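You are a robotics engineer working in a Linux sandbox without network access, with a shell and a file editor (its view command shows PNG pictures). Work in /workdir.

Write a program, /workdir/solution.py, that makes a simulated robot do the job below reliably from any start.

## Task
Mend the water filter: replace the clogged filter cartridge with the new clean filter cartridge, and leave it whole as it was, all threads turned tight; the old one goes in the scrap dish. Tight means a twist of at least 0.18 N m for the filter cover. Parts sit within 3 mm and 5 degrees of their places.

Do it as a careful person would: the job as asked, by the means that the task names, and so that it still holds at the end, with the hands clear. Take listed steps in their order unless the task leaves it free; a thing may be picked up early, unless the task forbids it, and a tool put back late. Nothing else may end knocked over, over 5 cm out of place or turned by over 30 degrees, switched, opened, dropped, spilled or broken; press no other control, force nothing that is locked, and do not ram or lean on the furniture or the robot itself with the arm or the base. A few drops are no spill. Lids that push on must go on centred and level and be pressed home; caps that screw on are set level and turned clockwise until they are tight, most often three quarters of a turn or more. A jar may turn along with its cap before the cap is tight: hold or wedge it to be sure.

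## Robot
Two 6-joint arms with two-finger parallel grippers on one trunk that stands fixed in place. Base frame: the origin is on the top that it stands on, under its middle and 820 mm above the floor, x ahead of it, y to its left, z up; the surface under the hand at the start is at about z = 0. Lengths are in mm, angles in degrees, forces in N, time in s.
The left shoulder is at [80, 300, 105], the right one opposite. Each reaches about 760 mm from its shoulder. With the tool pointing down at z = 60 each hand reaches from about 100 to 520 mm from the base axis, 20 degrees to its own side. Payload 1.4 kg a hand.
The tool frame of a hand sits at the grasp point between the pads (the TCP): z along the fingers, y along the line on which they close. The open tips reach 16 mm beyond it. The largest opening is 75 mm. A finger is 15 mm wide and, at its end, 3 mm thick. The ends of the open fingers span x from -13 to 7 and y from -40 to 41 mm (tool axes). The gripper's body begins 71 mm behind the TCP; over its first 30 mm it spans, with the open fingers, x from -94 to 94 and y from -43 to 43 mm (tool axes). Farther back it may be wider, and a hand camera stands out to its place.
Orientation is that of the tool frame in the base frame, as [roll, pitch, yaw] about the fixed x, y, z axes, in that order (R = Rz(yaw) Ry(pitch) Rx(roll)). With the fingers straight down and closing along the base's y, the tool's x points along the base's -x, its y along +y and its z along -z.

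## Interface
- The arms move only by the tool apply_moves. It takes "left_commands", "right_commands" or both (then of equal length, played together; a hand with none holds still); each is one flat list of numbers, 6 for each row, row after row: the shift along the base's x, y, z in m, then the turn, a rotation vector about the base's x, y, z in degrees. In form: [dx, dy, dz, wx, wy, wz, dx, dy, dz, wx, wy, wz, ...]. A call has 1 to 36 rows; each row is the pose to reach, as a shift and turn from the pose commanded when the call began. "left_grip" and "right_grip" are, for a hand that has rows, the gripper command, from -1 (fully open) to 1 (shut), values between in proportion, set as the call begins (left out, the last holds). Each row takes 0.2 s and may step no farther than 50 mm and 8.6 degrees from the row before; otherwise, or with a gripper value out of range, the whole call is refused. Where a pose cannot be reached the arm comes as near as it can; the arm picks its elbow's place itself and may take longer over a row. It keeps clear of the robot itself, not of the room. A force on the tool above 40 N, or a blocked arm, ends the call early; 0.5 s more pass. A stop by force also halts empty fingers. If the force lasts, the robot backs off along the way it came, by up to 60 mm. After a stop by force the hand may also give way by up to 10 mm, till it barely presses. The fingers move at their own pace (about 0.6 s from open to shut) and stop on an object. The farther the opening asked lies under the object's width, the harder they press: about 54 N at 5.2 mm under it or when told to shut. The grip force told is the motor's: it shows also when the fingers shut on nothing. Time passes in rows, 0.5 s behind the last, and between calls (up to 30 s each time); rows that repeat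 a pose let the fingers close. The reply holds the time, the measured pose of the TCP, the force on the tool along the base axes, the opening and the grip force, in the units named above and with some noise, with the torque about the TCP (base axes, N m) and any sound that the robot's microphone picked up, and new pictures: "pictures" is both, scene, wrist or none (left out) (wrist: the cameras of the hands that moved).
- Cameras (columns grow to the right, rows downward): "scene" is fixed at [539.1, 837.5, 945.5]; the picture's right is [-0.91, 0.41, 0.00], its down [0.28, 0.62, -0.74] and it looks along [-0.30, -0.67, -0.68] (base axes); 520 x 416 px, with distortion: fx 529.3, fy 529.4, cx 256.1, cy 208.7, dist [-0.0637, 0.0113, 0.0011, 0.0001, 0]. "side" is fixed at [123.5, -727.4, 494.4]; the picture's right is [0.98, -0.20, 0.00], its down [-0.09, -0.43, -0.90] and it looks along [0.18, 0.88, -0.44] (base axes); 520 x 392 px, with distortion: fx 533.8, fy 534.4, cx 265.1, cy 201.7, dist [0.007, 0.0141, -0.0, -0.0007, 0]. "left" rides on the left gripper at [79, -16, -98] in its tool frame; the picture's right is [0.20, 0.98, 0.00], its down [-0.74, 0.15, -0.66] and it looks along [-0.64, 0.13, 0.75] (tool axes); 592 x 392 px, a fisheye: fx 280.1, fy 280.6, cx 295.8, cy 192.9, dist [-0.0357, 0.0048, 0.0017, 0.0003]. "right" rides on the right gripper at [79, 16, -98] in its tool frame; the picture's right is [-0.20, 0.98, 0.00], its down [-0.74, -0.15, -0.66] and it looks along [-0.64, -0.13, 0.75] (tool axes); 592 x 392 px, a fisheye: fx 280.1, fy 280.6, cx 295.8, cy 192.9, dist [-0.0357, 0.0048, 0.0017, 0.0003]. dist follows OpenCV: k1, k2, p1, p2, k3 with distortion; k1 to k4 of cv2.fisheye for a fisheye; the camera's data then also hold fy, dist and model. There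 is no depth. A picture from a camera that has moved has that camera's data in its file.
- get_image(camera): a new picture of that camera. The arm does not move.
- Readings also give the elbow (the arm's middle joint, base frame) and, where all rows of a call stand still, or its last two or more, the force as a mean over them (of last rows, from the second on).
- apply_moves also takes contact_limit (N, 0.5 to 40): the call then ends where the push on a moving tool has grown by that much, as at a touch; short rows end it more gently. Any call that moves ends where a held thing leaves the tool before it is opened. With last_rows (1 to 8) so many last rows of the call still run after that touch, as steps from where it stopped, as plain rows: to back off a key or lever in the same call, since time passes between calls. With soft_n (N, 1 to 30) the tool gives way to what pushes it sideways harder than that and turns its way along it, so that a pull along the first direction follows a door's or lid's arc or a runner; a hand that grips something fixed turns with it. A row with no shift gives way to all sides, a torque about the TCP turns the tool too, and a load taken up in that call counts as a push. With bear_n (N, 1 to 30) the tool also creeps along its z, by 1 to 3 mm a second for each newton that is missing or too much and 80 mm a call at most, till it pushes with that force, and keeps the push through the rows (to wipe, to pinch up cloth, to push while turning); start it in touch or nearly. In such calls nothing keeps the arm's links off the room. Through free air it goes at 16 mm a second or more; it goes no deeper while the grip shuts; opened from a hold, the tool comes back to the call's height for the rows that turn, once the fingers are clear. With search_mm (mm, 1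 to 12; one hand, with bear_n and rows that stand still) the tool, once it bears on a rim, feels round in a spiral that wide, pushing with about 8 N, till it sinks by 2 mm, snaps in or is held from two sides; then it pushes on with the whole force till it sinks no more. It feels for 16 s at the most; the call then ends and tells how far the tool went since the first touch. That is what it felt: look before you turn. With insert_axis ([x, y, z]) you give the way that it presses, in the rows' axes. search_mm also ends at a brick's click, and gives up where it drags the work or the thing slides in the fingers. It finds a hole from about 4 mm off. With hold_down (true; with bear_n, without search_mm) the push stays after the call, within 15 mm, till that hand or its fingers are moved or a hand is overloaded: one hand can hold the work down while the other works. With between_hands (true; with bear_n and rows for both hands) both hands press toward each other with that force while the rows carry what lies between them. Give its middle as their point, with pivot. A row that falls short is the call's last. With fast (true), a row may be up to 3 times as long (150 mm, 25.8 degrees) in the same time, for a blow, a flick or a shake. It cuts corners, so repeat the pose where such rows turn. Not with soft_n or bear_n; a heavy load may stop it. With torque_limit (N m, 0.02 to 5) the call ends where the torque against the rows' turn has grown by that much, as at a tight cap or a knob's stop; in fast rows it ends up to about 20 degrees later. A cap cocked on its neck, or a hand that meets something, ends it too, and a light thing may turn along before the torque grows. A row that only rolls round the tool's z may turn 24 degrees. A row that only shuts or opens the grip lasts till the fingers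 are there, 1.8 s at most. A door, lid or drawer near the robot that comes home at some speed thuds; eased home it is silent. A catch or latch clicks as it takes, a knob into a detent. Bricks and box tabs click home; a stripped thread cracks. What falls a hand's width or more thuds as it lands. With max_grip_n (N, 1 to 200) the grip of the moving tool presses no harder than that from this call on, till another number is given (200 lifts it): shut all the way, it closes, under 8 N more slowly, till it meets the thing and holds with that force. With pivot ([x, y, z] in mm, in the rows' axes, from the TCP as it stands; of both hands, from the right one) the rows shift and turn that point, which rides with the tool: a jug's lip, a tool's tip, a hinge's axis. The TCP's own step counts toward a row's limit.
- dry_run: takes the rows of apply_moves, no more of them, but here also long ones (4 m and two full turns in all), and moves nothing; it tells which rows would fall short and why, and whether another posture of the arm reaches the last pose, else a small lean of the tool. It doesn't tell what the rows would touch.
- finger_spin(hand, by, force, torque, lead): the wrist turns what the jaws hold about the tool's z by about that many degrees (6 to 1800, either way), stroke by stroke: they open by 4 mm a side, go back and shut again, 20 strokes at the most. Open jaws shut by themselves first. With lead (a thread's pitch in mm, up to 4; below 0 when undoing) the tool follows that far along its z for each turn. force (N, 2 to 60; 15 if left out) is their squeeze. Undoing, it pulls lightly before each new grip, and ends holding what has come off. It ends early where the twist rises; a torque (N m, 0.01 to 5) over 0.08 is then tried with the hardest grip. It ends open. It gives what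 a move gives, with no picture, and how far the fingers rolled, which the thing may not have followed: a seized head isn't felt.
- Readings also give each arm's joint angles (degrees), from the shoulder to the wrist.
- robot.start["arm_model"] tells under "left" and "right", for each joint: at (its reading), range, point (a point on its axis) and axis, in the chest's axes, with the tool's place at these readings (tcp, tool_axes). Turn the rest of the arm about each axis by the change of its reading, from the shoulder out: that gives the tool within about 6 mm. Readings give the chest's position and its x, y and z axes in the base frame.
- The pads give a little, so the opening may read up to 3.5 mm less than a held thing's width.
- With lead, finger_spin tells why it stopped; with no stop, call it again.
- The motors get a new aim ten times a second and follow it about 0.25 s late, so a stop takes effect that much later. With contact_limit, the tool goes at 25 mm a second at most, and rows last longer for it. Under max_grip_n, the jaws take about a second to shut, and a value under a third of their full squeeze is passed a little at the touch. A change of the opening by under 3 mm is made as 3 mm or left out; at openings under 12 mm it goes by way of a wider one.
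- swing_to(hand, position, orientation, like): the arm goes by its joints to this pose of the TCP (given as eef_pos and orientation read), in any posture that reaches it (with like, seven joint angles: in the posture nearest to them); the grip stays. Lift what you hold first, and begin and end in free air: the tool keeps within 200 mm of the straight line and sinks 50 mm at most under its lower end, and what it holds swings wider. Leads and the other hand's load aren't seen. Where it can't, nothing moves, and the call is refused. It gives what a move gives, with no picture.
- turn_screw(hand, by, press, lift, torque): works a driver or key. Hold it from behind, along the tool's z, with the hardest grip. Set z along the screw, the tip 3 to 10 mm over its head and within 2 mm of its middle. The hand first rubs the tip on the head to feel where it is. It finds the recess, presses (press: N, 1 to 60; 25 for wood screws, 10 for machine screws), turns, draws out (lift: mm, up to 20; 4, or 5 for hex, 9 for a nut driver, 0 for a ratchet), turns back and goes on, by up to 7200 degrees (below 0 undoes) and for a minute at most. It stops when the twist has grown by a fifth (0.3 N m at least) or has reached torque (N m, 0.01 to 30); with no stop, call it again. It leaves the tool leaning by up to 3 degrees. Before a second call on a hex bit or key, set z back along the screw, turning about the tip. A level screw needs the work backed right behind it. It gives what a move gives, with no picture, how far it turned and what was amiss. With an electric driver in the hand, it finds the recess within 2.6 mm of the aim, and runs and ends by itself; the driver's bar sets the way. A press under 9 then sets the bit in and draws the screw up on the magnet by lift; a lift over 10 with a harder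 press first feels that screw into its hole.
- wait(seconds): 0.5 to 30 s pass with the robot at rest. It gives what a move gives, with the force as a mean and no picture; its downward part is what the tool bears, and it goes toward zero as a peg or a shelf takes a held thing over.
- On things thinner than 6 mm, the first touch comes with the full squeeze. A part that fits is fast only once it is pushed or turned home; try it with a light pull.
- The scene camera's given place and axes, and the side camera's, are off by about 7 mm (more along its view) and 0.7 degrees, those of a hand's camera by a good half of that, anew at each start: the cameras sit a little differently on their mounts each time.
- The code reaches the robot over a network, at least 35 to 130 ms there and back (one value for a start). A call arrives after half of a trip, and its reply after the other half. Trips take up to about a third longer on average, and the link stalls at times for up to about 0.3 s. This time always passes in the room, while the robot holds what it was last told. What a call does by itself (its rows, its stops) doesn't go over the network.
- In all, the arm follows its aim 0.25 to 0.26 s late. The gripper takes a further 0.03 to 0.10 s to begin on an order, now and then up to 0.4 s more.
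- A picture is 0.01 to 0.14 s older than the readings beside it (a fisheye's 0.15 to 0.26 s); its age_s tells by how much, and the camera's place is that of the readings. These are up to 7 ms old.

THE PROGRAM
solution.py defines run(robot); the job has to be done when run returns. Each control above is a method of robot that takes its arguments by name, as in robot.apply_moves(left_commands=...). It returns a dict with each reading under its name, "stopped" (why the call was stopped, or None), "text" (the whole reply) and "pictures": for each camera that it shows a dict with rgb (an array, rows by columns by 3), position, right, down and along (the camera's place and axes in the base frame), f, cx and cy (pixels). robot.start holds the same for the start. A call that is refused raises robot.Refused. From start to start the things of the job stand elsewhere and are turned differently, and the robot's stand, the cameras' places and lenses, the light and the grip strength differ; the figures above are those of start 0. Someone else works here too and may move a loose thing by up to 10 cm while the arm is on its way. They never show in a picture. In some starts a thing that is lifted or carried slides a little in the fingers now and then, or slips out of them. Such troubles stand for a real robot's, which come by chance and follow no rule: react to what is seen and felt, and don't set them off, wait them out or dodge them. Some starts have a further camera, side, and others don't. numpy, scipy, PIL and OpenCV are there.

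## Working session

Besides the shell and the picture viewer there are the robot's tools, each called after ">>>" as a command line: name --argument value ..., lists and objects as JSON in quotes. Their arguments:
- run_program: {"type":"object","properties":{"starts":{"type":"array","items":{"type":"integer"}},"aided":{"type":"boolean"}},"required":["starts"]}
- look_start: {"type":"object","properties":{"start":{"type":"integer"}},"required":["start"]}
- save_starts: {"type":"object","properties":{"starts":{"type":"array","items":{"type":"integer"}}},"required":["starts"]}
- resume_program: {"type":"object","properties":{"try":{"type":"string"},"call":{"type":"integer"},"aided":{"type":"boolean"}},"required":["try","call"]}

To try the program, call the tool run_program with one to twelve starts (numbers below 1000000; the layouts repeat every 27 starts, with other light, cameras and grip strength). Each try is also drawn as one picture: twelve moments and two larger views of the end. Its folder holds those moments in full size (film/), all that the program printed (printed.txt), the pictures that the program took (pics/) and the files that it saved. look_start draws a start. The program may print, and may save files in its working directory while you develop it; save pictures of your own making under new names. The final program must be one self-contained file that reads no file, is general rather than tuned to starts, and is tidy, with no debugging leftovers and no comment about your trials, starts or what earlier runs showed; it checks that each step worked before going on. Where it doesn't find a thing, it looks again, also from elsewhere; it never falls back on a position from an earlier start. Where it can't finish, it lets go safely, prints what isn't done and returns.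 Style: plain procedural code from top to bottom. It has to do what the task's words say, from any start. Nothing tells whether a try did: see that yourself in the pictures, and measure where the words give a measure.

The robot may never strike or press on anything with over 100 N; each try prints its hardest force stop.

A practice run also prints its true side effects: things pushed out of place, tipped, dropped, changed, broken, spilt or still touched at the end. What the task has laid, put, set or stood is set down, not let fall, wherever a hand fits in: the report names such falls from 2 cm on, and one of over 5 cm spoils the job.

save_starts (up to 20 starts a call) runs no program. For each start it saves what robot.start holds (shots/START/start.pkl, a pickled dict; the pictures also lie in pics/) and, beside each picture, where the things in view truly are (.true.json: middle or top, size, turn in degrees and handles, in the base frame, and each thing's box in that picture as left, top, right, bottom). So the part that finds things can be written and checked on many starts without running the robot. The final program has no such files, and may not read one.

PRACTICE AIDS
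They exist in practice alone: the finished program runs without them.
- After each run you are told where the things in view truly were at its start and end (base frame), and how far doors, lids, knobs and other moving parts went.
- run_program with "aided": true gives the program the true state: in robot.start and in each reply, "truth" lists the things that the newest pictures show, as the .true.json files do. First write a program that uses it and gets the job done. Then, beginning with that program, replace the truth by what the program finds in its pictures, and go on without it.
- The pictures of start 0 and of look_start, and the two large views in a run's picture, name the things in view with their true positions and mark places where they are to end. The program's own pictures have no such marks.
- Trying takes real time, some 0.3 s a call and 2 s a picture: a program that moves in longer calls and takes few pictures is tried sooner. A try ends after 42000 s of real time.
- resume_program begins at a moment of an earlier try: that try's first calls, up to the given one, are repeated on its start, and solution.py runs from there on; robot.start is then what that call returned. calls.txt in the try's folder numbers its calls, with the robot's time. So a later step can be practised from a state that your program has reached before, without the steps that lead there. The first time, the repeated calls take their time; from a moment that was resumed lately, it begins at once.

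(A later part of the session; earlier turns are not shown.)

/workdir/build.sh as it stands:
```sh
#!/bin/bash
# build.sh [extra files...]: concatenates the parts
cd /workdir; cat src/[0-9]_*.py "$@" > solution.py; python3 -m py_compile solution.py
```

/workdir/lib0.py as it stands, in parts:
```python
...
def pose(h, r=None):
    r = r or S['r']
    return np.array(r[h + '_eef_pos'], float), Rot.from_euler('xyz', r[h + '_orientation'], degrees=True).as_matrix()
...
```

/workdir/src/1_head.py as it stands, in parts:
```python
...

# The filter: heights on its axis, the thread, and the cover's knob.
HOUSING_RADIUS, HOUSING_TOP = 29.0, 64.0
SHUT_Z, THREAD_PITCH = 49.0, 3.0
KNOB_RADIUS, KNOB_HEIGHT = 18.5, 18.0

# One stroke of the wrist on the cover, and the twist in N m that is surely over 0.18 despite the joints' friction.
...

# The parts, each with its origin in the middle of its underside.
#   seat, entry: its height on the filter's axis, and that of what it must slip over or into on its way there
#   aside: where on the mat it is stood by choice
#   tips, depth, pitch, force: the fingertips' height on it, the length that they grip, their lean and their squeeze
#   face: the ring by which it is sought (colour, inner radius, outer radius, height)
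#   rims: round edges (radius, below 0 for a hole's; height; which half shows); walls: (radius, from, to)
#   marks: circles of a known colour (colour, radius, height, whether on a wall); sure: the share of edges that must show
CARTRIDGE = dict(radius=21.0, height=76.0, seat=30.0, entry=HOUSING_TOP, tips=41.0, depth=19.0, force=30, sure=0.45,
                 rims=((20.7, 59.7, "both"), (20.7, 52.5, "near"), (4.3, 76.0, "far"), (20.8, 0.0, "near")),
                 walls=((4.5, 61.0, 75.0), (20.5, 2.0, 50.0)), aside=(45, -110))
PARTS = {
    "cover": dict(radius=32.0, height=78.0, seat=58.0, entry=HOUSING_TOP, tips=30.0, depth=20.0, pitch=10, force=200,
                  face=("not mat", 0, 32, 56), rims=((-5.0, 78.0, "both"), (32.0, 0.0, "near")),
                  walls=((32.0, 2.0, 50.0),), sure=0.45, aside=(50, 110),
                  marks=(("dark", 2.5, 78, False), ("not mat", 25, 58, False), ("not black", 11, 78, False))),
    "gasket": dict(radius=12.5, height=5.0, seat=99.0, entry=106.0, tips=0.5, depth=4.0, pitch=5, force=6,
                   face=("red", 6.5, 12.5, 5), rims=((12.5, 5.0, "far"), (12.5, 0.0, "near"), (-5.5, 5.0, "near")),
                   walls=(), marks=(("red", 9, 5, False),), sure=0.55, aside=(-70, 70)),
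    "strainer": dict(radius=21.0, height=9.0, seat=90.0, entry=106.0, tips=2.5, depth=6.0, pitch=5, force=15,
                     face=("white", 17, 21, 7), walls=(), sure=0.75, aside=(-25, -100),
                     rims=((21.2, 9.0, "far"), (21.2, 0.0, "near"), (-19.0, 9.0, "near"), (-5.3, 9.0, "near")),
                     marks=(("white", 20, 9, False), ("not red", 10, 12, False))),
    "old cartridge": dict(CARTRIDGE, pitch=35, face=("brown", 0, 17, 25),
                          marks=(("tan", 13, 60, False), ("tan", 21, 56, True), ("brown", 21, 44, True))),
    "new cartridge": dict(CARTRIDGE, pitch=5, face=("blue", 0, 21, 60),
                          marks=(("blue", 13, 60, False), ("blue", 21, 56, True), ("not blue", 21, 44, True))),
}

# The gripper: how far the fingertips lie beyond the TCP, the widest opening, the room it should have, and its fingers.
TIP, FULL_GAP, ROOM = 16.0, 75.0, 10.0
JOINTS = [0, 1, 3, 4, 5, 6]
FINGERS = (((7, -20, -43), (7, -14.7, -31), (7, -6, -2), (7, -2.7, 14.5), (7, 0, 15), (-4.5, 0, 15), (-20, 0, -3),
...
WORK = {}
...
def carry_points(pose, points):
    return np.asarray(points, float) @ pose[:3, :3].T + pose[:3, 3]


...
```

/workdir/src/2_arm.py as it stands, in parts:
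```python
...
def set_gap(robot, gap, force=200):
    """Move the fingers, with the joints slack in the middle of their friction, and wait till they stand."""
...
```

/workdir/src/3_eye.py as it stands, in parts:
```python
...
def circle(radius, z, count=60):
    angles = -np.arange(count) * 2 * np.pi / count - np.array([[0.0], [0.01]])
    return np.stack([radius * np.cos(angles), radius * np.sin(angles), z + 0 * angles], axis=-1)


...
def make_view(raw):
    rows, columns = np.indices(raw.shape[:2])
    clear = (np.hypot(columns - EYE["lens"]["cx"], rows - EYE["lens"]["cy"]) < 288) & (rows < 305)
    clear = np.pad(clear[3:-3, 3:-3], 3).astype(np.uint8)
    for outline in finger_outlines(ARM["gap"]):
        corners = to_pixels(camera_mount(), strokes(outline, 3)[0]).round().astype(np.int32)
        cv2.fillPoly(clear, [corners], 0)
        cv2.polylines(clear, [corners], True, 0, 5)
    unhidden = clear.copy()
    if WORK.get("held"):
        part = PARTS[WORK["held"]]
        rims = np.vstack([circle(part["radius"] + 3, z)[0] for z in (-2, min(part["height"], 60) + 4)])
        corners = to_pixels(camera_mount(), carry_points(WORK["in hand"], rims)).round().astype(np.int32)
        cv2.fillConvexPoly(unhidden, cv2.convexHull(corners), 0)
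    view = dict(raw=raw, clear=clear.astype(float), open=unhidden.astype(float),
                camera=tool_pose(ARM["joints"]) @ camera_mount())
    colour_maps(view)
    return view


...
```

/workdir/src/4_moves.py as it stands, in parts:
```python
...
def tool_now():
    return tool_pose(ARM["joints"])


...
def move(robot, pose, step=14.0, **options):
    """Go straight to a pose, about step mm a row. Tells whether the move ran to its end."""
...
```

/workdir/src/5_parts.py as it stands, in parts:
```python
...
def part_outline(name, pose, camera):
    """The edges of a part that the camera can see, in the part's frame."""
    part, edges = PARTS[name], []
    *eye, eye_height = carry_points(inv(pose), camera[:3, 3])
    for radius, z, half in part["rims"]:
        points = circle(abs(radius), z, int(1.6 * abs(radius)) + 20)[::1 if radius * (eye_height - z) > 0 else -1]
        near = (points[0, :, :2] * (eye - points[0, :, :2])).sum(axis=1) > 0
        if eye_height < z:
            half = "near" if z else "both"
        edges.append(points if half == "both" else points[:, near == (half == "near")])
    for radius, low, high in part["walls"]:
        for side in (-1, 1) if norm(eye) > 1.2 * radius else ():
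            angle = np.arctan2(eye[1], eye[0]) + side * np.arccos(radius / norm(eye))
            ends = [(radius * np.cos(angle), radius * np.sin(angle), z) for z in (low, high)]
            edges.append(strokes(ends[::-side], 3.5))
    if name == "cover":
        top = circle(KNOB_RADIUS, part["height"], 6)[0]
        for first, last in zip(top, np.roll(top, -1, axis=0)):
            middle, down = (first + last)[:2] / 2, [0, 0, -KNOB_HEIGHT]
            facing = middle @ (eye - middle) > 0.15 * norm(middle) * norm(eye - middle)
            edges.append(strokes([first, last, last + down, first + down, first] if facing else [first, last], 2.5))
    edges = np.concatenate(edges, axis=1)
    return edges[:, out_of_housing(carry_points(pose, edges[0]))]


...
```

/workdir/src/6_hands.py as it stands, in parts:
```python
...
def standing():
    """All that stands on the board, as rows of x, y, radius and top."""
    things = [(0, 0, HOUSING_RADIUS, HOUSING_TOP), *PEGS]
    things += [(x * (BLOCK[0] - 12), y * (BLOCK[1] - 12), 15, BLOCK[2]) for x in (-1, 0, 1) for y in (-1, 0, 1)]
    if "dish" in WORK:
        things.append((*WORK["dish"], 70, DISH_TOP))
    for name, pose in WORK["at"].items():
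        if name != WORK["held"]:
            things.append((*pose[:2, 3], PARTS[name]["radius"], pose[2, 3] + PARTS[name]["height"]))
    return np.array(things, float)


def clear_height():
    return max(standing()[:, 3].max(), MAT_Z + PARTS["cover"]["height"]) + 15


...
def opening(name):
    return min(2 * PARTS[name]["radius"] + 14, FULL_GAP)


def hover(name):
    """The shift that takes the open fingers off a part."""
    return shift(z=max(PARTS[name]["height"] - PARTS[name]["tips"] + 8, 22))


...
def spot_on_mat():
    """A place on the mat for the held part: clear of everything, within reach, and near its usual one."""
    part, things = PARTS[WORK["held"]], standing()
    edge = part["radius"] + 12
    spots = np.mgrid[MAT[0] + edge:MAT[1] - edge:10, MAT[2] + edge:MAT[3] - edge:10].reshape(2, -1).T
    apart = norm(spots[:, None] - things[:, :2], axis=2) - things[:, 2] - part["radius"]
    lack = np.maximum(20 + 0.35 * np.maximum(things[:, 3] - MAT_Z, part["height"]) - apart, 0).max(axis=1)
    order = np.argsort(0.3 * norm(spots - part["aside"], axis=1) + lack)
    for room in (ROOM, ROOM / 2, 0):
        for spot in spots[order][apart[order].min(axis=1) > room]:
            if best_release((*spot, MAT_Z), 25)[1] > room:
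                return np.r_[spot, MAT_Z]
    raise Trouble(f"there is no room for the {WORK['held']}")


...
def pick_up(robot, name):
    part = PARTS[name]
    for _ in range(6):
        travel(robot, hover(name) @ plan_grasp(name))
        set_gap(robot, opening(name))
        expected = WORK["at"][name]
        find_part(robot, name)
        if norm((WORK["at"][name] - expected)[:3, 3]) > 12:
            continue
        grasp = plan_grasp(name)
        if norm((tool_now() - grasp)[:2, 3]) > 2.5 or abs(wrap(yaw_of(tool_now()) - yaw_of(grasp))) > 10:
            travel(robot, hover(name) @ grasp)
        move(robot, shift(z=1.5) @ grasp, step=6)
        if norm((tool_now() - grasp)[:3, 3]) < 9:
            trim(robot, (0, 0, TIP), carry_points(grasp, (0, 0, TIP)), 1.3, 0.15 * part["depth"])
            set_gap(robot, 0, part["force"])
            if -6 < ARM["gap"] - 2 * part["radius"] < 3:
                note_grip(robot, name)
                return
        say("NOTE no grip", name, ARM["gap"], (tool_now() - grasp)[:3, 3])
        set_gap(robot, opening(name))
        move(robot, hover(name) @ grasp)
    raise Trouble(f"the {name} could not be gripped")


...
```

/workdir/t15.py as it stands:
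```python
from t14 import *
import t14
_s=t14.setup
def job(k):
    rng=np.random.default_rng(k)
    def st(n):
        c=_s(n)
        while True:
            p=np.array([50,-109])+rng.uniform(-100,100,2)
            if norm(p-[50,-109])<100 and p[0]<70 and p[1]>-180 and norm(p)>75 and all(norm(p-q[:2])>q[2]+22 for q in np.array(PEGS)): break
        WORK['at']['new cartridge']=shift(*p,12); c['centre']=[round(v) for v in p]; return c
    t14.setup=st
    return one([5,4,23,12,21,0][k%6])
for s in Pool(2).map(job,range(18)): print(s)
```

```bash
cd /workdir && python3 - <<'EOF'
p='src/1_head.py'; s=open(p).read()
a=s.index('# The parts, each'); b=s.index('# The gripper:')
s=s[:a]+'''# The parts, each with its origin in the middle of its underside.
#   radius, length: its round body; neck, height: the radius and the top of what stands out above that
#   seat, entry: its height on the filter's axis, and that of what it must slip over or into on its way there
#   aside: where on the mat it is stood by choice
#   tips, depth, pitch, force: the fingertips' height on it, the length that they grip, their lean and their squeeze
#   face: the ring by which it is sought (colour, inner radius, outer radius, height)
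#   rims: round edges (radius, below 0 for a hole's; height; which half shows); walls: (radius, from, to)
#   marks: circles of a known colour (colour, radius, height, whether on a wall); sure: the share of edges that must show
CARTRIDGE = dict(radius=21.0, length=60.0, neck=4.5, height=76.0, seat=30.0, entry=HOUSING_TOP, aside=(45, -110),
                 tips=41.0, depth=19.0, force=30, sure=0.45, walls=((4.5, 61.0, 75.0), (20.5, 2.0, 50.0)),
                 rims=((20.7, 59.7, "both"), (20.7, 52.5, "near"), (4.3, 76.0, "far"), (20.8, 0.0, "near")))
PARTS = {
    "cover": dict(radius=32.0, length=60.0, neck=18.5, height=78.0, seat=58.0, entry=HOUSING_TOP, aside=(50, 110),
                  tips=30.0, depth=20.0, pitch=10, force=200, face=("not mat", 0, 32, 56), sure=0.45,
                  rims=((-5.0, 78.0, "both"), (32.0, 0.0, "near")), walls=((32.0, 2.0, 50.0),),
                  marks=(("dark", 2.5, 78, False), ("not mat", 25, 58, False), ("not black", 11, 78, False))),
    "gasket": dict(radius=12.5, length=5.0, neck=0.0, height=5.0, seat=99.0, entry=STUB_TOP, aside=(-65, 75),
                   tips=0.5, depth=4.0, pitch=5, force=6, face=("red", 6.5, 12.5, 5), sure=0.55,
                   rims=((12.5, 5.0, "far"), (12.5, 0.0, "near"), (-5.5, 5.0, "near")), walls=(),
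                   marks=(("red", 9, 5, False),)),
    "strainer": dict(radius=21.0, length=9.0, neck=0.0, height=9.0, seat=90.0, entry=STUB_TOP, aside=(-30, -105),
                     tips=2.5, depth=6.0, pitch=5, force=15, face=("white", 17, 21, 7), sure=0.75,
                     rims=((21.2, 9.0, "far"), (21.2, 0.0, "near"), (-19.0, 9.0, "near"), (-5.3, 9.0, "near")), walls=(),
                     marks=(("white", 20, 9, False), ("not red", 10, 12, False))),
    "old cartridge": dict(CARTRIDGE, pitch=35, face=("brown", 0, 17, 25),
                          marks=(("tan", 13, 60, False), ("tan", 21, 56, True), ("brown", 21, 44, True))),
    "new cartridge": dict(CARTRIDGE, pitch=5, face=("blue", 0, 21, 60),
                          marks=(("blue", 13, 60, False), ("blue", 21, 56, True), ("not blue", 21, 44, True))),
}

'''+s[b:]
s=s.replace('''# The filter: heights on its axis, the thread, and the cover's knob.
HOUSING_RADIUS, HOUSING_TOP = 29.0, 64.0
SHUT_Z, THREAD_PITCH = 49.0, 3.0
KNOB_RADIUS, KNOB_HEIGHT = 18.5, 18.0
''','''# The filter: its housing, the top of the stub of a cartridge in it, the shut cover's height, and the thread.
HOUSING_RADIUS, HOUSING_TOP, STUB_TOP = 29.0, 64.0, 106.0
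SHUT_Z, THREAD_PITCH = 49.0, 3.0
''')
open(p,'w').write(s)
p='src/5_parts.py'; s=open(p).read()
s=s.replace('circle(KNOB_RADIUS,','circle(part["neck"],').replace('[0, 0, -KNOB_HEIGHT]','[0, 0, part["length"] - part["height"]]')
open(p,'w').write(s)
p='src/3_eye.py'; s=open(p).read()
s=s.replace('min(part["height"], 60) + 4','part["length"] + 4')
open(p,'w').write(s)
p='src/6_hands.py'; s=open(p).read()
s=s.replace('''        if name != WORK["held"]:
            things.append((*pose[:2, 3], PARTS[name]["radius"], pose[2, 3] + PARTS[name]["height"]))
''','''        part = PARTS[name]
        for radius, along in ((part["radius"], 0), (part["radius"], part["length"]), (part["neck"], part["height"])):
            x, y, z = carry_points(pose, (0, 0, along))
            if name != WORK["held"]:
                things.append((x, y, radius, z + radius * norm(pose[:2, 2])))
''')
open(p,'w').write(s)
EOF
python3 t14.py | cut -c1-175 | awk -F'|' '{print $1,$2,$3,$4,$5,$7,$8,$9}' | sed -n '1p;4,6p;13p;16p;22,24p'; sed -e 's/aside=(50, 110)/aside=(-35, -105)/; s/aside=(-30, -105)/aside=(-45, 130)/' -i.bak src/1_head.py;  python3 t14.py | cut -c1-175 | sed -n '1p;4,6p;13p;16p;22,24p'; mv src/1_head.py.bak src/1_head.py
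```

```text
0 [303.0, -89.0]  cov 35,126 r13 y-12  gas -65,77 r14 y12  str -36,-105 r12 y-96  old -43,272 r48 y0  str p5 r11 y-24  gas p5 r14 y12  cov p10 r13 y-12 0s
3 [301.0, -49.0]  cov 35,126 r13 y-12  gas -65,77 r12 y12  str -36,-105 r12 y-96  old -43,272 r51 y0  str p5 r11 y-24  gas p5 r12 y12  cov p10 r13 y-12 0s
4 [303.0, -20.0]  cov 5,126 r12 y0  gas -75,87 r14 y24  str -36,-105 r12 y-96  old -43,272 r25 y0  str p5 r11 y-24  gas p5 r14 y24  cov p10 r12 y0 1s
5 [312.0, -18.0]  cov -5,126 r14 y0  gas -75,127 r10 y12  str -36,-105 r11 y-96  old -43,272 r19 y0  str p5 r12 y-24  gas p5 r10 y12  cov p10 r14 y0 2s
12 [240.0, -51.0]  cov 35,126 r13 y12  gas -65,77 r12 y0  str -26,-115 r11 y36  old -43,272 r34 y0  str p5 r11 y36  gas p5 r12 y0  cov p10 r13 y12 0s
15 [314.0, -39.0]  cov 15,126 r22 y-12  gas -75,77 r17 y24  str -36,-105 r11 y-96  old -43,272 r36 y0  str p5 r12 y-24  gas p5 r17 y24  cov p10 r22 y-12 1s
21 [302.0, -128.0]  cov 35,126 r13 y-12  gas -65,77 r11 y12  str -36,-105 r10 y-84  old -43,272 r50 y0  str p5 r11 y-12  gas p5 r11 y12  cov p10 r13 y-12 0s
22 [306.0, -40.0]  cov 25,126 r18 y-12  gas -65,77 r12 y24  str -26,-115 r11 y48  old -43,272 r46 y0  str p5 r11 y48  gas p5 r12 y24  cov p10 r18 y-12 0s
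23 [307.0, -22.0]  cov 5,126 r13 y0  gas -75,87 r12 y24  str -36,-105 r11 y-96  old -43,272 r27 y0  str p5 r11 y-24  gas p5 r12 y24  cov p10 r13 y0 1s
0 [303.0, -89.0] |cov -25,-104 r13 y-24 |gas -65,77 r15 y0 |str -46,135 r18 y0 |old -43,272 r55 y0 |new p5 r25 y0 |str p5 r18 y0 |gas p5 r15 y0 |cov p10 r14 y-12 0s
3 [301.0, -49.0] |cov -25,-104 r13 y-24 |gas -65,77 r15 y0 |str -46,135 r17 y0 |old -43,272 r55 y0 |new p5 r25 y0 |str p5 r17 y0 |gas p5 r15 y0 |cov p10 r14 y-12 0s
4 [303.0, -20.0] |cov -25,-104 r12 y-24 |gas -65,77 r15 y0 |str -46,135 r17 y0 |old -43,272 r55 y0 |new p5 r24 y0 |str p5 r17 y0 |gas p5 r15 y0 |cov p10 r10 y12 0s
5 [312.0, -18.0] |cov -25,-104 r11 y-12 |gas -65,77 r15 y0 |str -46,135 r16 y0 |old -43,272 r55 y0 |new p5 r25 y0 |str p5 r16 y0 |gas p5 r15 y0 |cov p10 r14 y-12 0s
12 [240.0, -51.0] |cov -25,-104 r10 y24 |gas -65,77 r17 y0 |str -46,135 r19 y0 |old -43,272 r55 y0 |new p5 r19 y0 |str p5 r19 y0 |gas p5 r17 y0 |cov p10 r10 y0 0s
15 [314.0, -39.0] |cov -25,-104 r11 y-12 |gas -65,77 r15 y0 |str -46,135 r16 y0 |old -43,272 r55 y0 |new p5 r25 y0 |str p5 r16 y0 |gas p5 r15 y0 |cov p10 r14 y-12 0s
21 [302.0, -128.0] |cov -25,-104 r12 y-12 |gas -65,77 r15 y0 |str -46,135 r17 y0 |old -43,272 r55 y0 |new p5 r30 y0 |str p5 r17 y0 |gas p5 r15 y0 |cov p10 r10 y0 0s
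22 [306.0, -40.0] |cov -25,-104 r11 y-12 |gas -65,77 r15 y0 |str -46,135 r16 y0 |old -43,272 r55 y0 |new p5 r27 y0 |str p5 r16 y0 |gas p5 r15 y0 |cov p10 r14 y-12 0s
23 [307.0, -22.0] |cov -25,-104 r13 y-24 |gas -65,77 r15 y0 |str -46,135 r16 y0 |old -43,272 r55 y0 |new p5 r25 y0 |str p5 r16 y0 |gas p5 r15 y0 |cov p10 r14 y-12 0s
```

```bash
cd /workdir && sed -e 's/aside=(50, 110)/aside=(-35, -105)/; s/aside=(-30, -105)/aside=(-50, 135)/; s/aside=(-65, 75)/aside=(-58, 78)/' -i src/1_head.py && sed -i 's/20 + 0.35 \* np.maximum(things\[:, 3\] - MAT_Z, part\["height"\]) - apart/15 + 0.4 * (things[:, 3] - MAT_Z) - apart/' src/6_hands.py && python3 t14.py | cut -c1-175 | sed -n '1p;4,6p;13p;16p;22,24p'; python3 t15.py | cut -c1-175 | head -12; ./build.sh dev.py
```

```text
0 [303.0, -89.0] |cov -25,-104 r13 y-24 |gas -55,77 r12 y0 |str -46,135 r18 y0 |old -43,272 r55 y0 |new p5 r25 y0 |str p5 r18 y0 |gas p5 r12 y0 |cov p10 r14 y-12 0s
3 [301.0, -49.0] |cov -25,-104 r13 y-24 |gas -55,77 r11 y0 |str -46,135 r17 y0 |old -43,272 r55 y0 |new p5 r25 y0 |str p5 r17 y0 |gas p5 r11 y0 |cov p10 r14 y-12 0s
4 [303.0, -20.0] |cov -25,-104 r12 y-24 |gas -55,77 r11 y0 |str -46,135 r17 y0 |old -43,272 r55 y0 |new p5 r24 y0 |str p5 r17 y0 |gas p5 r11 y0 |cov p10 r10 y12 0s
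5 [312.0, -18.0] |cov -25,-104 r11 y-12 |gas -55,77 r11 y0 |str -46,135 r16 y0 |old -43,272 r55 y0 |new p5 r25 y0 |str p5 r16 y0 |gas p5 r11 y0 |cov p10 r14 y-12 0s
12 [240.0, -51.0] |cov -25,-104 r10 y24 |gas -55,77 r12 y0 |str -46,135 r19 y0 |old -43,272 r55 y0 |new p5 r19 y0 |str p5 r19 y0 |gas p5 r12 y0 |cov p10 r10 y0 0s
15 [314.0, -39.0] |cov -25,-104 r11 y-12 |gas -55,77 r11 y0 |str -46,135 r16 y0 |old -43,272 r55 y0 |new p5 r25 y0 |str p5 r16 y0 |gas p5 r11 y0 |cov p10 r14 y-12 0s
21 [302.0, -128.0] |cov -25,-104 r12 y-12 |gas -55,77 r11 y0 |str -46,135 r17 y0 |old -43,272 r55 y0 |new p5 r30 y0 |str p5 r17 y0 |gas p5 r11 y0 |cov p10 r10 y0 0s
22 [306.0, -40.0] |cov -25,-104 r11 y-12 |gas -55,77 r11 y0 |str -46,135 r16 y0 |old -43,272 r55 y0 |new p5 r27 y0 |str p5 r16 y0 |gas p5 r11 y0 |cov p10 r14 y-12 0s
23 [307.0, -22.0] |cov -25,-104 r13 y-24 |gas -55,77 r11 y0 |str -46,135 r16 y0 |old -43,272 r55 y0 |new p5 r25 y0 |str p5 r16 y0 |gas p5 r11 y0 |cov p10 r14 y-12 0s
5 [10, -124] |cov -45,96 r24 y0 |gas 45,87 r11 y72 |str 54,-95 r10 y-24 |old -43,272 r14 y0 |new p5 r28 y0 |str p5 r20 y0 |gas p5 r11 y72 |cov p10 r24 y0 7s
4 [12, -124] |cov -45,96 r24 y0 |gas 45,97 r11 y60 |str -66,155 r6 y12 |old -43,272 r13 y0 |new p5 r31 y0 |str p5 r6 y12 |gas p5 r11 y60 |cov p10 r24 y0 11s
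23 [5, -78] |cov 35,-154 r12 y0 |gas -55,77 r11 y0 |str -46,135 r16 y0 |old -43,272 r55 y0 |new p5 r12 y-12 |str p5 r16 y0 |gas p5 r11 y0 |cov p10 r47 y0 0s
12 [-31, -122] |cov 35,-94 r20 y0 |gas -55,77 r12 y0 |str -46,135 r19 y0 |old -43,272 r55 y0 |new p11 r10 y-12 |str p5 r19 y0 |gas p5 r12 y0 |cov p10 r20 y0 0s
21 [-14, -87] |cov 35,-154 r14 y0 |gas -55,77 r11 y0 |str -46,135 r17 y0 |old -43,272 r55 y0 |new p5 r15 y0 |str p5 r17 y0 |gas p5 r11 y0 |cov p10 r53 y0 0s
0 [53, -152] |cov -25,-104 r11 y-12 |gas -55,77 r12 y0 |str -46,135 r18 y0 |old -43,272 r55 y0 |new p5 r26 y0 |str p5 r18 y0 |gas p5 r12 y0 |cov p10 r14 y-12 0s
5 [58, -140] |cov -25,-104 r11 y-12 |gas -55,77 r11 y0 |str -46,135 r16 y0 |old -43,272 r55 y0 |new p5 r28 y0 |str p5 r16 y0 |gas p5 r11 y0 |cov p10 r14 y-12 0s
4 [11, -153] |cov -25,-94 r12 y36 |gas -55,77 r11 y0 |str -46,135 r17 y0 |old -43,272 r55 y0 |new p5 r11 y-36 |str p5 r17 y0 |gas p5 r11 y0 |cov p10 r10 y24 0s
23 [38, -134] |cov -25,-94 r11 y-48 |gas -55,77 r11 y0 |str -46,135 r16 y0 |old -43,272 r55 y0 |new p5 r11 y0 |str p5 r16 y0 |gas p5 r11 y0 |cov p10 r15 y-24 0s
12 [-45, -122] |cov 35,-94 r20 y0 |gas -55,77 r12 y0 |str -46,135 r19 y0 |old -43,272 r55 y0 |new p5 r12 y-24 |str p5 r19 y0 |gas p5 r12 y0 |cov p10 r20 y0 0s
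21 [65, -58] |cov -25,-104 r10 y0 |gas -55,77 r11 y0 |str -46,135 r17 y0 |old -43,272 r55 y0 |new p5 r22 y0 |str p5 r17 y0 |gas p5 r11 y0 |cov p10 r10 y0 0s
0 [-24, -109] |cov 35,-154 r12 y0 |gas -55,77 r12 y0 |str -46,135 r18 y0 |old -43,272 r55 y0 |new p5 r10 y12 |str p5 r18 y0 |gas p5 r12 y0 |cov p10 r48 y0 0s
```

```bash
cd /workdir && python3 - <<'EOF'
p='src/6_hands.py'; s=open(p).read()
s=s.replace('''    set_gap(robot, opening(name))
    move(robot, hover(name) @ tool_now(), step=8)
''','''    set_gap(robot, opening(name))
    if tool_now()[2, 3] < clear_height() + TIP:
        move(robot, hover(name) @ tool_now(), step=8)
''')
open(p,'w').write(s)
EOF
./build.sh dev.py
```

```text
(no output)
```

>>> run_program --starts '[5,8,9,10,11,13,14,15,16,17,21,23]' --aided true

```text
start 5: the program ran to its end; ended at 806 s after 521 calls; force stops 0; side effects: none; picture: runs/023_start5/film.png
truly, at the start (base frame, mm): clean filter cartridge middle [373.0, -121.0, 50.0], turned -84.0 degrees; filter cover middle [312.0, -18.0, 88.0], turned -84.0 degrees; filter scrap top [242.0, 248.0, 16.0], turned -84.0 degrees; roller heater switch middle [426.0, 342.0, 28.0], turned to -0.0 degrees (shut 0.0, open 50.0); rechargeable cell middle [420.0, -333.0, 8.0], turned -64.0 degrees; curling wand switch middle [315.0, -343.0, 44.0], turned to -0.0 degrees (shut 0.0, open 50.0); wax heat dial middle [414.0, 190.0, 40.0], turned to 0.0 degrees (shut 0.0, open 140.0); roller heater lid middle [487.0, 424.0, 102.0], turned to -0.0 degrees (shut 0.0, open 95.0); wax warmer middle [501.0, 199.0, 38.0], turned -84.0 degrees; curling wand middle [330.0, -442.0, 18.0], turned -84.0 degrees; sprung minus contact middle [544.0, -329.0, 24.0], slid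 to -0.0 (shut 0.0, open 4.0); roller heater middle [488.0, 424.0, 35.0], turned -84.0 degrees; battery charger middle [557.0, -328.0, 14.0], turned -84.0 degrees; curling wand cord middle [570.0, -233.0, 49.0]; scrap dish middle [242.0, 248.0, 22.0], turned -84.0 degrees; hair dryer switch middle [312.0, 454.0, 48.0], turned to -0.0 degrees (shut 0.0, open 50.0)
truly, at the end (base frame, mm): clean filter cartridge middle [312.0, -19.0, 68.0], turned -71.0 degrees; filter cover middle [312.0, -18.0, 88.0], turned 62.0 degrees; clogged filter cartridge middle [236.0, 248.0, 54.0], turned -58.0 degrees; filter scrap top [242.0, 248.0, 16.0], turned -84.0 degrees; hair dryer switch middle [312.0, 454.0, 48.0], turned to -0.0 degrees (shut 0.0, open 50.0); curling wand switch middle [315.0, -343.0, 44.0], turned to -0.0 degrees (shut 0.0, open 50.0); hair dryer middle [298.0, 420.0, 36.0], turned -84.0 degrees; roller heater lid middle [487.0, 424.0, 102.0], turned to -0.0 degrees (shut 0.0, open 95.0); roller heater switch middle [426.0, 342.0, 28.0], turned to -0.0 degrees (shut 0.0, open 50.0); hot roller middle [313.0, 512.0, 30.0], turned 96.0 degrees; curling wand middle [330.0, -442.0, 18.0], turned -84.0 degrees; scrap dish middle [242.0, 248.0, 22.0], turned -84.0 degrees; roller heater middle [488.0, 424.0, 35.0], turned -84.0 degrees; rechargeable cell middle [420.0, -333.0, 8.0], turned -64.0 degrees; wax heat dial middle [414.0, 190.0, 40.0], turned to 0.0 degrees (shut 0.0, open 140.0); cleaner start button middle [378.0, 609.0, 25.0], slid to -0.0 (shut 0.0, open 3.0)
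truly, parts that move: roller heater switch turns from 0 (shut) to 50 (open) degrees: -0 at the start, -0 to -0 on the way, -0 at the end; curling wand switch turns from 0 (shut) to 50 (open) degrees: -0 at the start, -0 to -0 on the way, -0 at the end; wax heat dial turns from 0 (shut) to 140 (open) degrees: 0 at the start, 0 to 0 on the way, 0 at the end; roller heater lid turns from 0 (shut) to 95 (open) degrees: -0 at the start, -0 to -0 on the way, -0 at the end; sprung minus contact slides from 0 (shut) to 4 (open) mm: -0 at the start, -0 to -0 on the way, -0 at the end; hair dryer switch turns from 0 (shut) to 50 (open) degrees: -0 at the start, -0 to -0 on the way, -0 at the end; lavender oil bottle pump slides from 0 (shut) to 14 (open) mm: -0 at the start, -0 to -0 on the way, -0 at the end; cleaner start button slides from 0 (shut) to 3 (open) mm: -0 at the start, -0 to -0 on the way, -0 at the end
Done: the new cartridge is in, the cover is tight, and the old cartridge is in the dish.

start 8: the program ran to its end; ended at 772 s after 487 calls; force stops 0; side effects: none; picture: runs/023_start8/film.png
truly, at the start (base frame, mm): clean filter cartridge middle [363.0, -148.0, 50.0], turned -85.0 degrees; filter cover middle [304.0, -44.0, 88.0], turned -85.0 degrees; filter scrap top [239.0, 223.0, 16.0], turned -85.0 degrees; roller heater switch middle [424.0, 314.0, 28.0], turned to -0.0 degrees (shut 0.0, open 50.0); rechargeable cell middle [407.0, -361.0, 8.0], turned -65.0 degrees; roller heater lid middle [487.0, 395.0, 102.0], turned to -0.0 degrees (shut 0.0, open 95.0); curling wand switch middle [302.0, -369.0, 44.0], turned to -0.0 degrees (shut 0.0, open 50.0); wax heat dial middle [410.0, 162.0, 40.0], turned to 0.0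 degrees (shut 0.0, open 140.0); roller heater middle [488.0, 395.0, 35.0], turned -85.0 degrees; sprung minus contact middle [532.0, -359.0, 24.0], slid to -0.0 (shut 0.0, open 4.0); curling wand cord middle [559.0, -263.0, 49.0]; hair dryer switch middle [312.0, 428.0, 48.0], turned to -0.0 degrees (shut 0.0, open 50.0); wax warmer middle [497.0, 170.0, 38.0], turned -85.0 degrees; curling wand middle [315.0, -468.0, 18.0], turned -85.0 degrees; battery charger middle [545.0, -358.0, 14.0], turned -85.0 degrees; hair dryer middle [298.0, 394.0, 36.0], turned -85.0 degrees
truly, at the end (base frame, mm): clean filter cartridge middle [304.0, -45.0, 68.0], turned -72.0 degrees; filter cover middle [304.0, -44.0, 88.0], turned 40.0 degrees; clogged filter cartridge middle [238.0, 218.0, 54.0], turned -48.0 degrees; filter scrap top [239.0, 223.0, 16.0], turned -85.0 degrees; hair dryer switch middle [312.0, 428.0, 48.0], turned to -0.0 degrees (shut 0.0, open 50.0); curling wand switch middle [302.0, -369.0, 44.0], turned to -0.0 degrees (shut 0.0, open 50.0); hair dryer middle [298.0, 394.0, 36.0], turned -85.0 degrees; hot roller middle [315.0, 485.0, 30.0], turned 95.0 degrees; roller heater lid middle [487.0, 395.0, 102.0], turned to -0.0 degrees (shut 0.0, open 95.0); roller heater switch middle [424.0, 314.0, 28.0], turned to -0.0 degrees (shut 0.0, open 50.0); curling wand middle [315.0, -468.0, 18.0], turned -85.0 degrees; rechargeable cell middle [407.0, -361.0, 8.0], turned -65.0 degrees; roller heater middle [488.0, 395.0, 35.0], turned -85.0 degrees; scrap dish middle [239.0, 223.0, 22.0], turned -85.0 degrees; cleaner start button middle [381.0, 581.0, 25.0], slid to -0.0 (shut 0.0, open 3.0); water filter housing middle [304.0, -44.0, 38.0], turned -88.0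 degrees
truly, parts that move: roller heater switch turns from 0 (shut) to 50 (open) degrees: -0 at the start, -0 to -0 on the way, -0 at the end; roller heater lid turns from 0 (shut) to 95 (open) degrees: -0 at the start, -0 to -0 on the way, -0 at the end; curling wand switch turns from 0 (shut) to 50 (open) degrees: -0 at the start, -0 to -0 on the way, -0 at the end; wax heat dial turns from 0 (shut) to 140 (open) degrees: 0 at the start, 0 to 0 on the way, 0 at the end; sprung minus contact slides from 0 (shut) to 4 (open) mm: -0 at the start, -0 to -0 on the way, -0 at the end; hair dryer switch turns from 0 (shut) to 50 (open) degrees: -0 at the start, -0 to -0 on the way, -0 at the end; nail lamp button slides from 0 (shut) to 3 (open) mm: -0 at the start, -0 to -0 on the way, -0 at the end; lavender oil bottle pump slides from 0 (shut) to 14 (open) mm: -0 at the start, -0 to -0 on the way, -0 at the end
Done: the new cartridge is in, the cover is tight, and the old cartridge is in the dish.

start 9: the program ran to its end; ended at 809 s after 498 calls; force stops 0; side effects: none; picture: runs/023_start9/film.png
truly, at the start (base frame, mm): clean filter cartridge middle [328.0, -195.0, 50.0], turned -97.0 degrees; filter cover middle [291.0, -82.0, 88.0], turned -97.0 degrees; filter scrap top [280.0, 194.0, 16.0], turned -97.0 degrees; hair dryer switch middle [393.0, 380.0, 48.0], turned to -0.0 degrees (shut 0.0, open 50.0); hair dryer middle [372.0, 349.0, 36.0], turned -97.0 degrees; roller heater switch middle [480.0, 246.0, 28.0], turned to -0.0 degrees (shut 0.0, open 50.0); curling wand cord middle [496.0, -347.0, 49.0]; toothbrush charger middle [512.0, -302.0, 17.0], turned -97.0 degrees; roller heater lid middle [557.0, 312.0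, 102.0], turned to -0.0 degrees (shut 0.0, open 95.0); hot roller middle [406.0, 436.0, 30.0], turned 83.0 degrees; nail lamp button middle [521.0, -177.0, 109.0], slid to -0.0 (shut 0.0, open 3.0); rechargeable cell middle [328.0, -412.0, 8.0], turned -77.0 degrees; sprung minus contact middle [451.0, -435.0, 24.0], slid to -0.0 (shut 0.0, open 4.0); scrap dish middle [280.0, 194.0, 22.0], turned -97.0 degrees; roller heater middle [558.0, 312.0, 35.0], turned -97.0 degrees; battery charger middle [464.0, -437.0, 14.0], turned -97.0 degrees
truly, at the end (base frame, mm): clean filter cartridge middle [291.0, -82.0, 68.0], turned -77.0 degrees; filter cover middle [291.0, -82.0, 88.0], turned 102.0 degrees; clogged filter cartridge middle [279.0, 192.0, 54.0], turned -50.0 degrees; filter scrap top [280.0, 194.0, 16.0], turned -97.0 degrees; hair dryer middle [372.0, 349.0, 36.0], turned -97.0 degrees; hair dryer switch middle [393.0, 380.0, 48.0], turned to -0.0 degrees (shut 0.0, open 50.0); curling wand switch middle [224.0, -399.0, 44.0], turned to -0.0 degrees (shut 0.0, open 50.0); hot roller middle [406.0, 436.0, 30.0], turned 83.0 degrees; rechargeable cell middle [328.0, -412.0, 8.0], turned -77.0 degrees; curling wand middle [217.0, -499.0, 18.0], turned -97.0 degrees; scrap dish middle [280.0, 194.0, 22.0], turned -97.0 degrees; water filter housing middle [291.0, -82.0, 38.0], turned -100.0 degrees; roller heater lid middle [557.0, 312.0, 102.0], turned to -0.0 degrees (shut 0.0, open 95.0); roller heater switch middle [480.0, 246.0, 28.0], turned to -0.0 degrees (shut 0.0, open 50.0); curling wand cord middle [496.0, -347.0, 49.0]; cleaner start button middle [490.0, 516.0, 25.0], slid to -0.0 (shut 0.0, open 3.0)
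truly, parts that move: hair dryer switch turns from 0 (shut) to 50 (open) degrees: -0 at the start, -0 to -0 on the way, -0 at the end; roller heater switch turns from 0 (shut) to 50 (open) degrees: -0 at the start, -0 to -0 on the way, -0 at the end; roller heater lid turns from 0 (shut) to 95 (open) degrees: -0 at the start, -0 to -0 on the way, -0 at the end; nail lamp button slides from 0 (shut) to 3 (open) mm: -0 at the start, -0 to -0 on the way, -0 at the end; sprung minus contact slides from 0 (shut) to 4 (open) mm: -0 at the start, -0 to -0 on the way, -0 at the end; curling wand switch turns from 0 (shut) to 50 (open) degrees: -0 at the start, -0 to -0 on the way, -0 at the end; cleaner start button slides from 0 (shut) to 3 (open) mm: -0 at the start, -0 to -0 on the way, -0 at the end; wax heat dial turns from 0 (shut) to 140 (open) degrees: 0 at the start, 0 to 0 on the way, 0 at the end
Done: the new cartridge is in, the cover is tight, and the old cartridge is in the dish.

start 10: the program ran to its end; ended at 842 s after 542 calls; force stops 0; side effects: none; picture: runs/023_start10/film.png
truly, at the start (base frame, mm): clean filter cartridge middle [361.0, -166.0, 50.0], turned -92.0 degrees; filter cover middle [315.0, -56.0, 88.0], turned -92.0 degrees; filter scrap top [283.0, 218.0, 16.0], turned -92.0 degrees; roller heater switch middle [478.0, 285.0, 28.0], turned to -0.0 degrees (shut 0.0, open 50.0); hair dryer switch middle [381.0, 412.0, 48.0], turned to -0.0 degrees (shut 0.0, open 50.0); hair dryer middle [363.0, 380.0, 36.0], turned -92.0 degrees; rechargeable cell middle [378.0, -383.0, 8.0], turned -72.0 degrees; curling wand cord middle [541.0, -305.0, 49.0]; scrap dish middle [283.0, 218.0, 22.0], turned -92.0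 degrees; roller heater lid middle [551.0, 357.0, 102.0], turned to -0.0 degrees (shut 0.0, open 95.0); curling wand switch middle [273.0, -378.0, 44.0], turned to -0.0 degrees (shut 0.0, open 50.0); wax heat dial middle [445.0, 136.0, 40.0], turned to 0.0 degrees (shut 0.0, open 140.0); roller heater middle [552.0, 357.0, 35.0], turned -92.0 degrees; battery charger middle [515.0, -397.0, 14.0], turned -92.0 degrees; toothbrush charger middle [553.0, -258.0, 17.0], turned -92.0 degrees; hot roller middle [391.0, 469.0, 30.0], turned 88.0 degrees
truly, at the end (base frame, mm): clean filter cartridge middle [316.0, -56.0, 68.0], turned -78.0 degrees; filter cover middle [315.0, -56.0, 88.0], turned 106.0 degrees; clogged filter cartridge middle [284.0, 217.0, 54.0], turned -56.0 degrees; filter scrap top [283.0, 218.0, 16.0], turned -92.0 degrees; hair dryer middle [363.0, 380.0, 36.0], turned -92.0 degrees; hair dryer switch middle [381.0, 412.0, 48.0], turned to -0.0 degrees (shut 0.0, open 50.0); curling wand switch middle [273.0, -378.0, 44.0], turned to -0.0 degrees (shut 0.0, open 50.0); hot roller middle [391.0, 469.0, 30.0], turned 88.0 degrees; curling wand middle [274.0, -478.0, 18.0], turned -92.0 degrees; rechargeable cell middle [378.0, -383.0, 8.0], turned -72.0 degrees; scrap dish middle [283.0, 218.0, 22.0], turned -92.0 degrees; roller heater lid middle [551.0, 357.0, 102.0], turned to -0.0 degrees (shut 0.0, open 95.0); roller heater switch middle [478.0, 285.0, 28.0], turned to -0.0 degrees (shut 0.0, open 50.0); cleaner start button middle [468.0, 556.0, 25.0], slid to -0.0 (shut 0.0, open 3.0); water filter housing middle [315.0, -56.0, 38.0], turned -95.0 degrees; lavender oil bottle pump middle [379.0, -567.0, 157.0], slid to -0.0 (shut 0.0, open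 14.0)
truly, parts that move: roller heater switch turns from 0 (shut) to 50 (open) degrees: -0 at the start, -0 to -0 on the way, -0 at the end; hair dryer switch turns from 0 (shut) to 50 (open) degrees: -0 at the start, -0 to -0 on the way, -0 at the end; roller heater lid turns from 0 (shut) to 95 (open) degrees: -0 at the start, -0 to -0 on the way, -0 at the end; curling wand switch turns from 0 (shut) to 50 (open) degrees: -0 at the start, -0 to -0 on the way, -0 at the end; wax heat dial turns from 0 (shut) to 140 (open) degrees: 0 at the start, 0 to 0 on the way, 0 at the end; nail lamp button slides from 0 (shut) to 3 (open) mm: -0 at the start, -0 to -0 on the way, -0 at the end; cleaner start button slides from 0 (shut) to 3 (open) mm: -0 at the start, -0 to -0 on the way, -0 at the end; ultrasonic cleaner lid turns from 0 (shut) to 100 (open) degrees: -0 at the start, -0 to -0 on the way, -0 at the end
Done: the new cartridge is in, the cover is tight, and the old cartridge is in the dish.

start 11: the program ran to its end; ended at 817 s after 501 calls; force stops 0; side effects: none; picture: runs/023_start11/film.png
truly, at the start (base frame, mm): clean filter cartridge middle [340.0, -211.0, 50.0], turned -97.0 degrees; filter cover middle [303.0, -98.0, 88.0], turned -97.0 degrees; filter scrap top [291.0, 177.0, 16.0], turned -97.0 degrees; hair dryer switch middle [404.0, 363.0, 48.0], turned to -0.0 degrees (shut 0.0, open 50.0); hair dryer middle [383.0, 332.0, 36.0], turned -97.0 degrees; roller heater switch middle [491.0, 229.0, 28.0], turned to -0.0 degrees (shut 0.0, open 50.0); curling wand cord middle [509.0, -363.0, 49.0]; hot roller middle [418.0, 419.0, 30.0], turned 83.0 degrees; nail lamp button middle [534.0, -193.0, 109.0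], slid to -0.0 (shut 0.0, open 3.0); toothbrush charger middle [524.0, -318.0, 17.0], turned -97.0 degrees; roller heater lid middle [569.0, 296.0, 102.0], turned to -0.0 degrees (shut 0.0, open 95.0); scrap dish middle [291.0, 177.0, 22.0], turned -97.0 degrees; rechargeable cell middle [341.0, -429.0, 8.0], turned -77.0 degrees; roller heater middle [570.0, 296.0, 35.0], turned -97.0 degrees; sprung minus contact middle [464.0, -452.0, 24.0], slid to -0.0 (shut 0.0, open 4.0); battery charger middle [476.0, -453.0, 14.0], turned -97.0 degrees
truly, at the end (base frame, mm): clean filter cartridge middle [302.0, -99.0, 68.0], turned -80.0 degrees; filter cover middle [303.0, -98.0, 88.0], turned 67.0 degrees; clogged filter cartridge middle [289.0, 171.0, 54.0], turned -57.0 degrees; filter scrap top [291.0, 177.0, 16.0], turned -97.0 degrees; hair dryer middle [383.0, 332.0, 36.0], turned -97.0 degrees; hair dryer switch middle [404.0, 363.0, 48.0], turned to -0.0 degrees (shut 0.0, open 50.0); curling wand switch middle [236.0, -416.0, 44.0], turned to -0.0 degrees (shut 0.0, open 50.0); hot roller middle [418.0, 419.0, 30.0], turned 83.0 degrees; water filter housing middle [303.0, -98.0, 38.0], turned -100.0 degrees; rechargeable cell middle [341.0, -429.0, 8.0], turned -77.0 degrees; curling wand middle [230.0, -516.0, 18.0], turned -97.0 degrees; cleaner start button middle [501.0, 500.0, 25.0], slid to -0.0 (shut 0.0, open 3.0); scrap dish middle [291.0, 177.0, 22.0], turned -97.0 degrees; roller heater lid middle [569.0, 296.0, 102.0], turned to -0.0 degrees (shut 0.0, open 95.0); roller heater switch middle [491.0, 229.0, 28.0], turned to -0.0 degrees (shut 0.0, open 50.0); curling wand cord middle [509.0, -363.0, 49.0]
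truly, parts that move: hair dryer switch turns from 0 (shut) to 50 (open) degrees: -0 at the start, -0 to -0 on the way, -0 at the end; roller heater switch turns from 0 (shut) to 50 (open) degrees: -0 at the start, -0 to -0 on the way, -0 at the end; nail lamp button slides from 0 (shut) to 3 (open) mm: -0 at the start, -0 to -0 on the way, -0 at the end; roller heater lid turns from 0 (shut) to 95 (open) degrees: -0 at the start, -0 to -0 on the way, -0 at the end; sprung minus contact slides from 0 (shut) to 4 (open) mm: -0 at the start, -0 to -0 on the way, -0 at the end; curling wand switch turns from 0 (shut) to 50 (open) degrees: -0 at the start, -0 to -0 on the way, -0 at the end; cleaner start button slides from 0 (shut) to 3 (open) mm: -0 at the start, -0 to -0 on the way, -0 at the end; ultrasonic cleaner lid turns from 0 (shut) to 100 (open) degrees: -0 at the start, -0 to -0 on the way, -0 at the end
Done: the new cartridge is in, the cover is tight, and the old cartridge is in the dish.

start 13: the program ran to its end; ended at 809 s after 505 calls; force stops 0; side effects: none; picture: runs/023_start13/film.png
truly, at the start (base frame, mm): clean filter cartridge middle [353.0, -151.0, 50.0], turned -89.0 degrees; filter cover middle [302.0, -43.0, 88.0], turned -89.0 degrees; filter scrap top [255.0, 228.0, 16.0], turned -89.0 degrees; roller heater switch middle [447.0, 306.0, 28.0], turned to -0.0 degrees (shut 0.0, open 50.0); rechargeable cell middle [381.0, -366.0, 8.0], turned -69.0 degrees; roller heater lid middle [516.0, 381.0, 102.0], turned to -0.0 degrees (shut 0.0, open 95.0); wax heat dial middle [422.0, 155.0, 40.0], turned to 0.0 degrees (shut 0.0, open 140.0); hair dryer switch middle [344.0, 427.0, 48.0], turned to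 -0.0 degrees (shut 0.0, open 50.0); curling wand cord middle [539.0, -280.0, 49.0]; curling wand switch middle [276.0, -366.0, 44.0], turned to -0.0 degrees (shut 0.0, open 50.0); sprung minus contact middle [505.0, -374.0, 24.0], slid to -0.0 (shut 0.0, open 4.0); hair dryer middle [327.0, 394.0, 36.0], turned -89.0 degrees; roller heater middle [517.0, 381.0, 35.0], turned -89.0 degrees; battery charger middle [518.0, -374.0, 14.0], turned -89.0 degrees; scrap dish middle [255.0, 228.0, 22.0], turned -89.0 degrees; wax warmer middle [509.0, 156.0, 38.0], turned -89.0 degrees
truly, at the end (base frame, mm): clean filter cartridge middle [301.0, -44.0, 68.0], turned -74.0 degrees; filter cover middle [302.0, -43.0, 88.0], turned 73.0 degrees; clogged filter cartridge middle [255.0, 226.0, 54.0], turned -51.0 degrees; filter scrap top [255.0, 228.0, 16.0], turned -89.0 degrees; hair dryer switch middle [344.0, 427.0, 48.0], turned to -0.0 degrees (shut 0.0, open 50.0); hair dryer middle [327.0, 394.0, 36.0], turned -89.0 degrees; curling wand switch middle [276.0, -366.0, 44.0], turned to -0.0 degrees (shut 0.0, open 50.0); hot roller middle [350.0, 485.0, 30.0], turned 91.0 degrees; roller heater lid middle [516.0, 381.0, 102.0], turned to -0.0 degrees (shut 0.0, open 95.0); curling wand middle [282.0, -466.0, 18.0], turned -89.0 degrees; roller heater switch middle [447.0, 306.0, 28.0], turned to -0.0 degrees (shut 0.0, open 50.0); rechargeable cell middle [381.0, -366.0, 8.0], turned -69.0 degrees; scrap dish middle [255.0, 228.0, 22.0], turned -89.0 degrees; roller heater middle [517.0, 381.0, 35.0], turned -89.0 degrees; cleaner start button middle [423.0, 575.0, 25.0], slid to -0.0 (shut 0.0, open 3.0); water filter housing middle [302.0, -43.0, 38.0], turned -92.0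 degrees
truly, parts that move: roller heater switch turns from 0 (shut) to 50 (open) degrees: -0 at the start, -0 to -0 on the way, -0 at the end; roller heater lid turns from 0 (shut) to 95 (open) degrees: -0 at the start, -0 to -0 on the way, -0 at the end; wax heat dial turns from 0 (shut) to 140 (open) degrees: 0 at the start, 0 to 0 on the way, 0 at the end; hair dryer switch turns from 0 (shut) to 50 (open) degrees: -0 at the start, -0 to -0 on the way, -0 at the end; curling wand switch turns from 0 (shut) to 50 (open) degrees: -0 at the start, -0 to -0 on the way, -0 at the end; sprung minus contact slides from 0 (shut) to 4 (open) mm: -0 at the start, -0 to -0 on the way, -0 at the end; nail lamp button slides from 0 (shut) to 3 (open) mm: -0 at the start, -0 to -0 on the way, -0 at the end; cleaner start button slides from 0 (shut) to 3 (open) mm: -0 at the start, -0 to -0 on the way, -0 at the end
Done: the new cartridge is in, the cover is tight, and the old cartridge is in the dish.

start 14: the program ran to its end; ended at 791 s after 488 calls; force stops 0; side effects: none; picture: runs/023_start14/film.png
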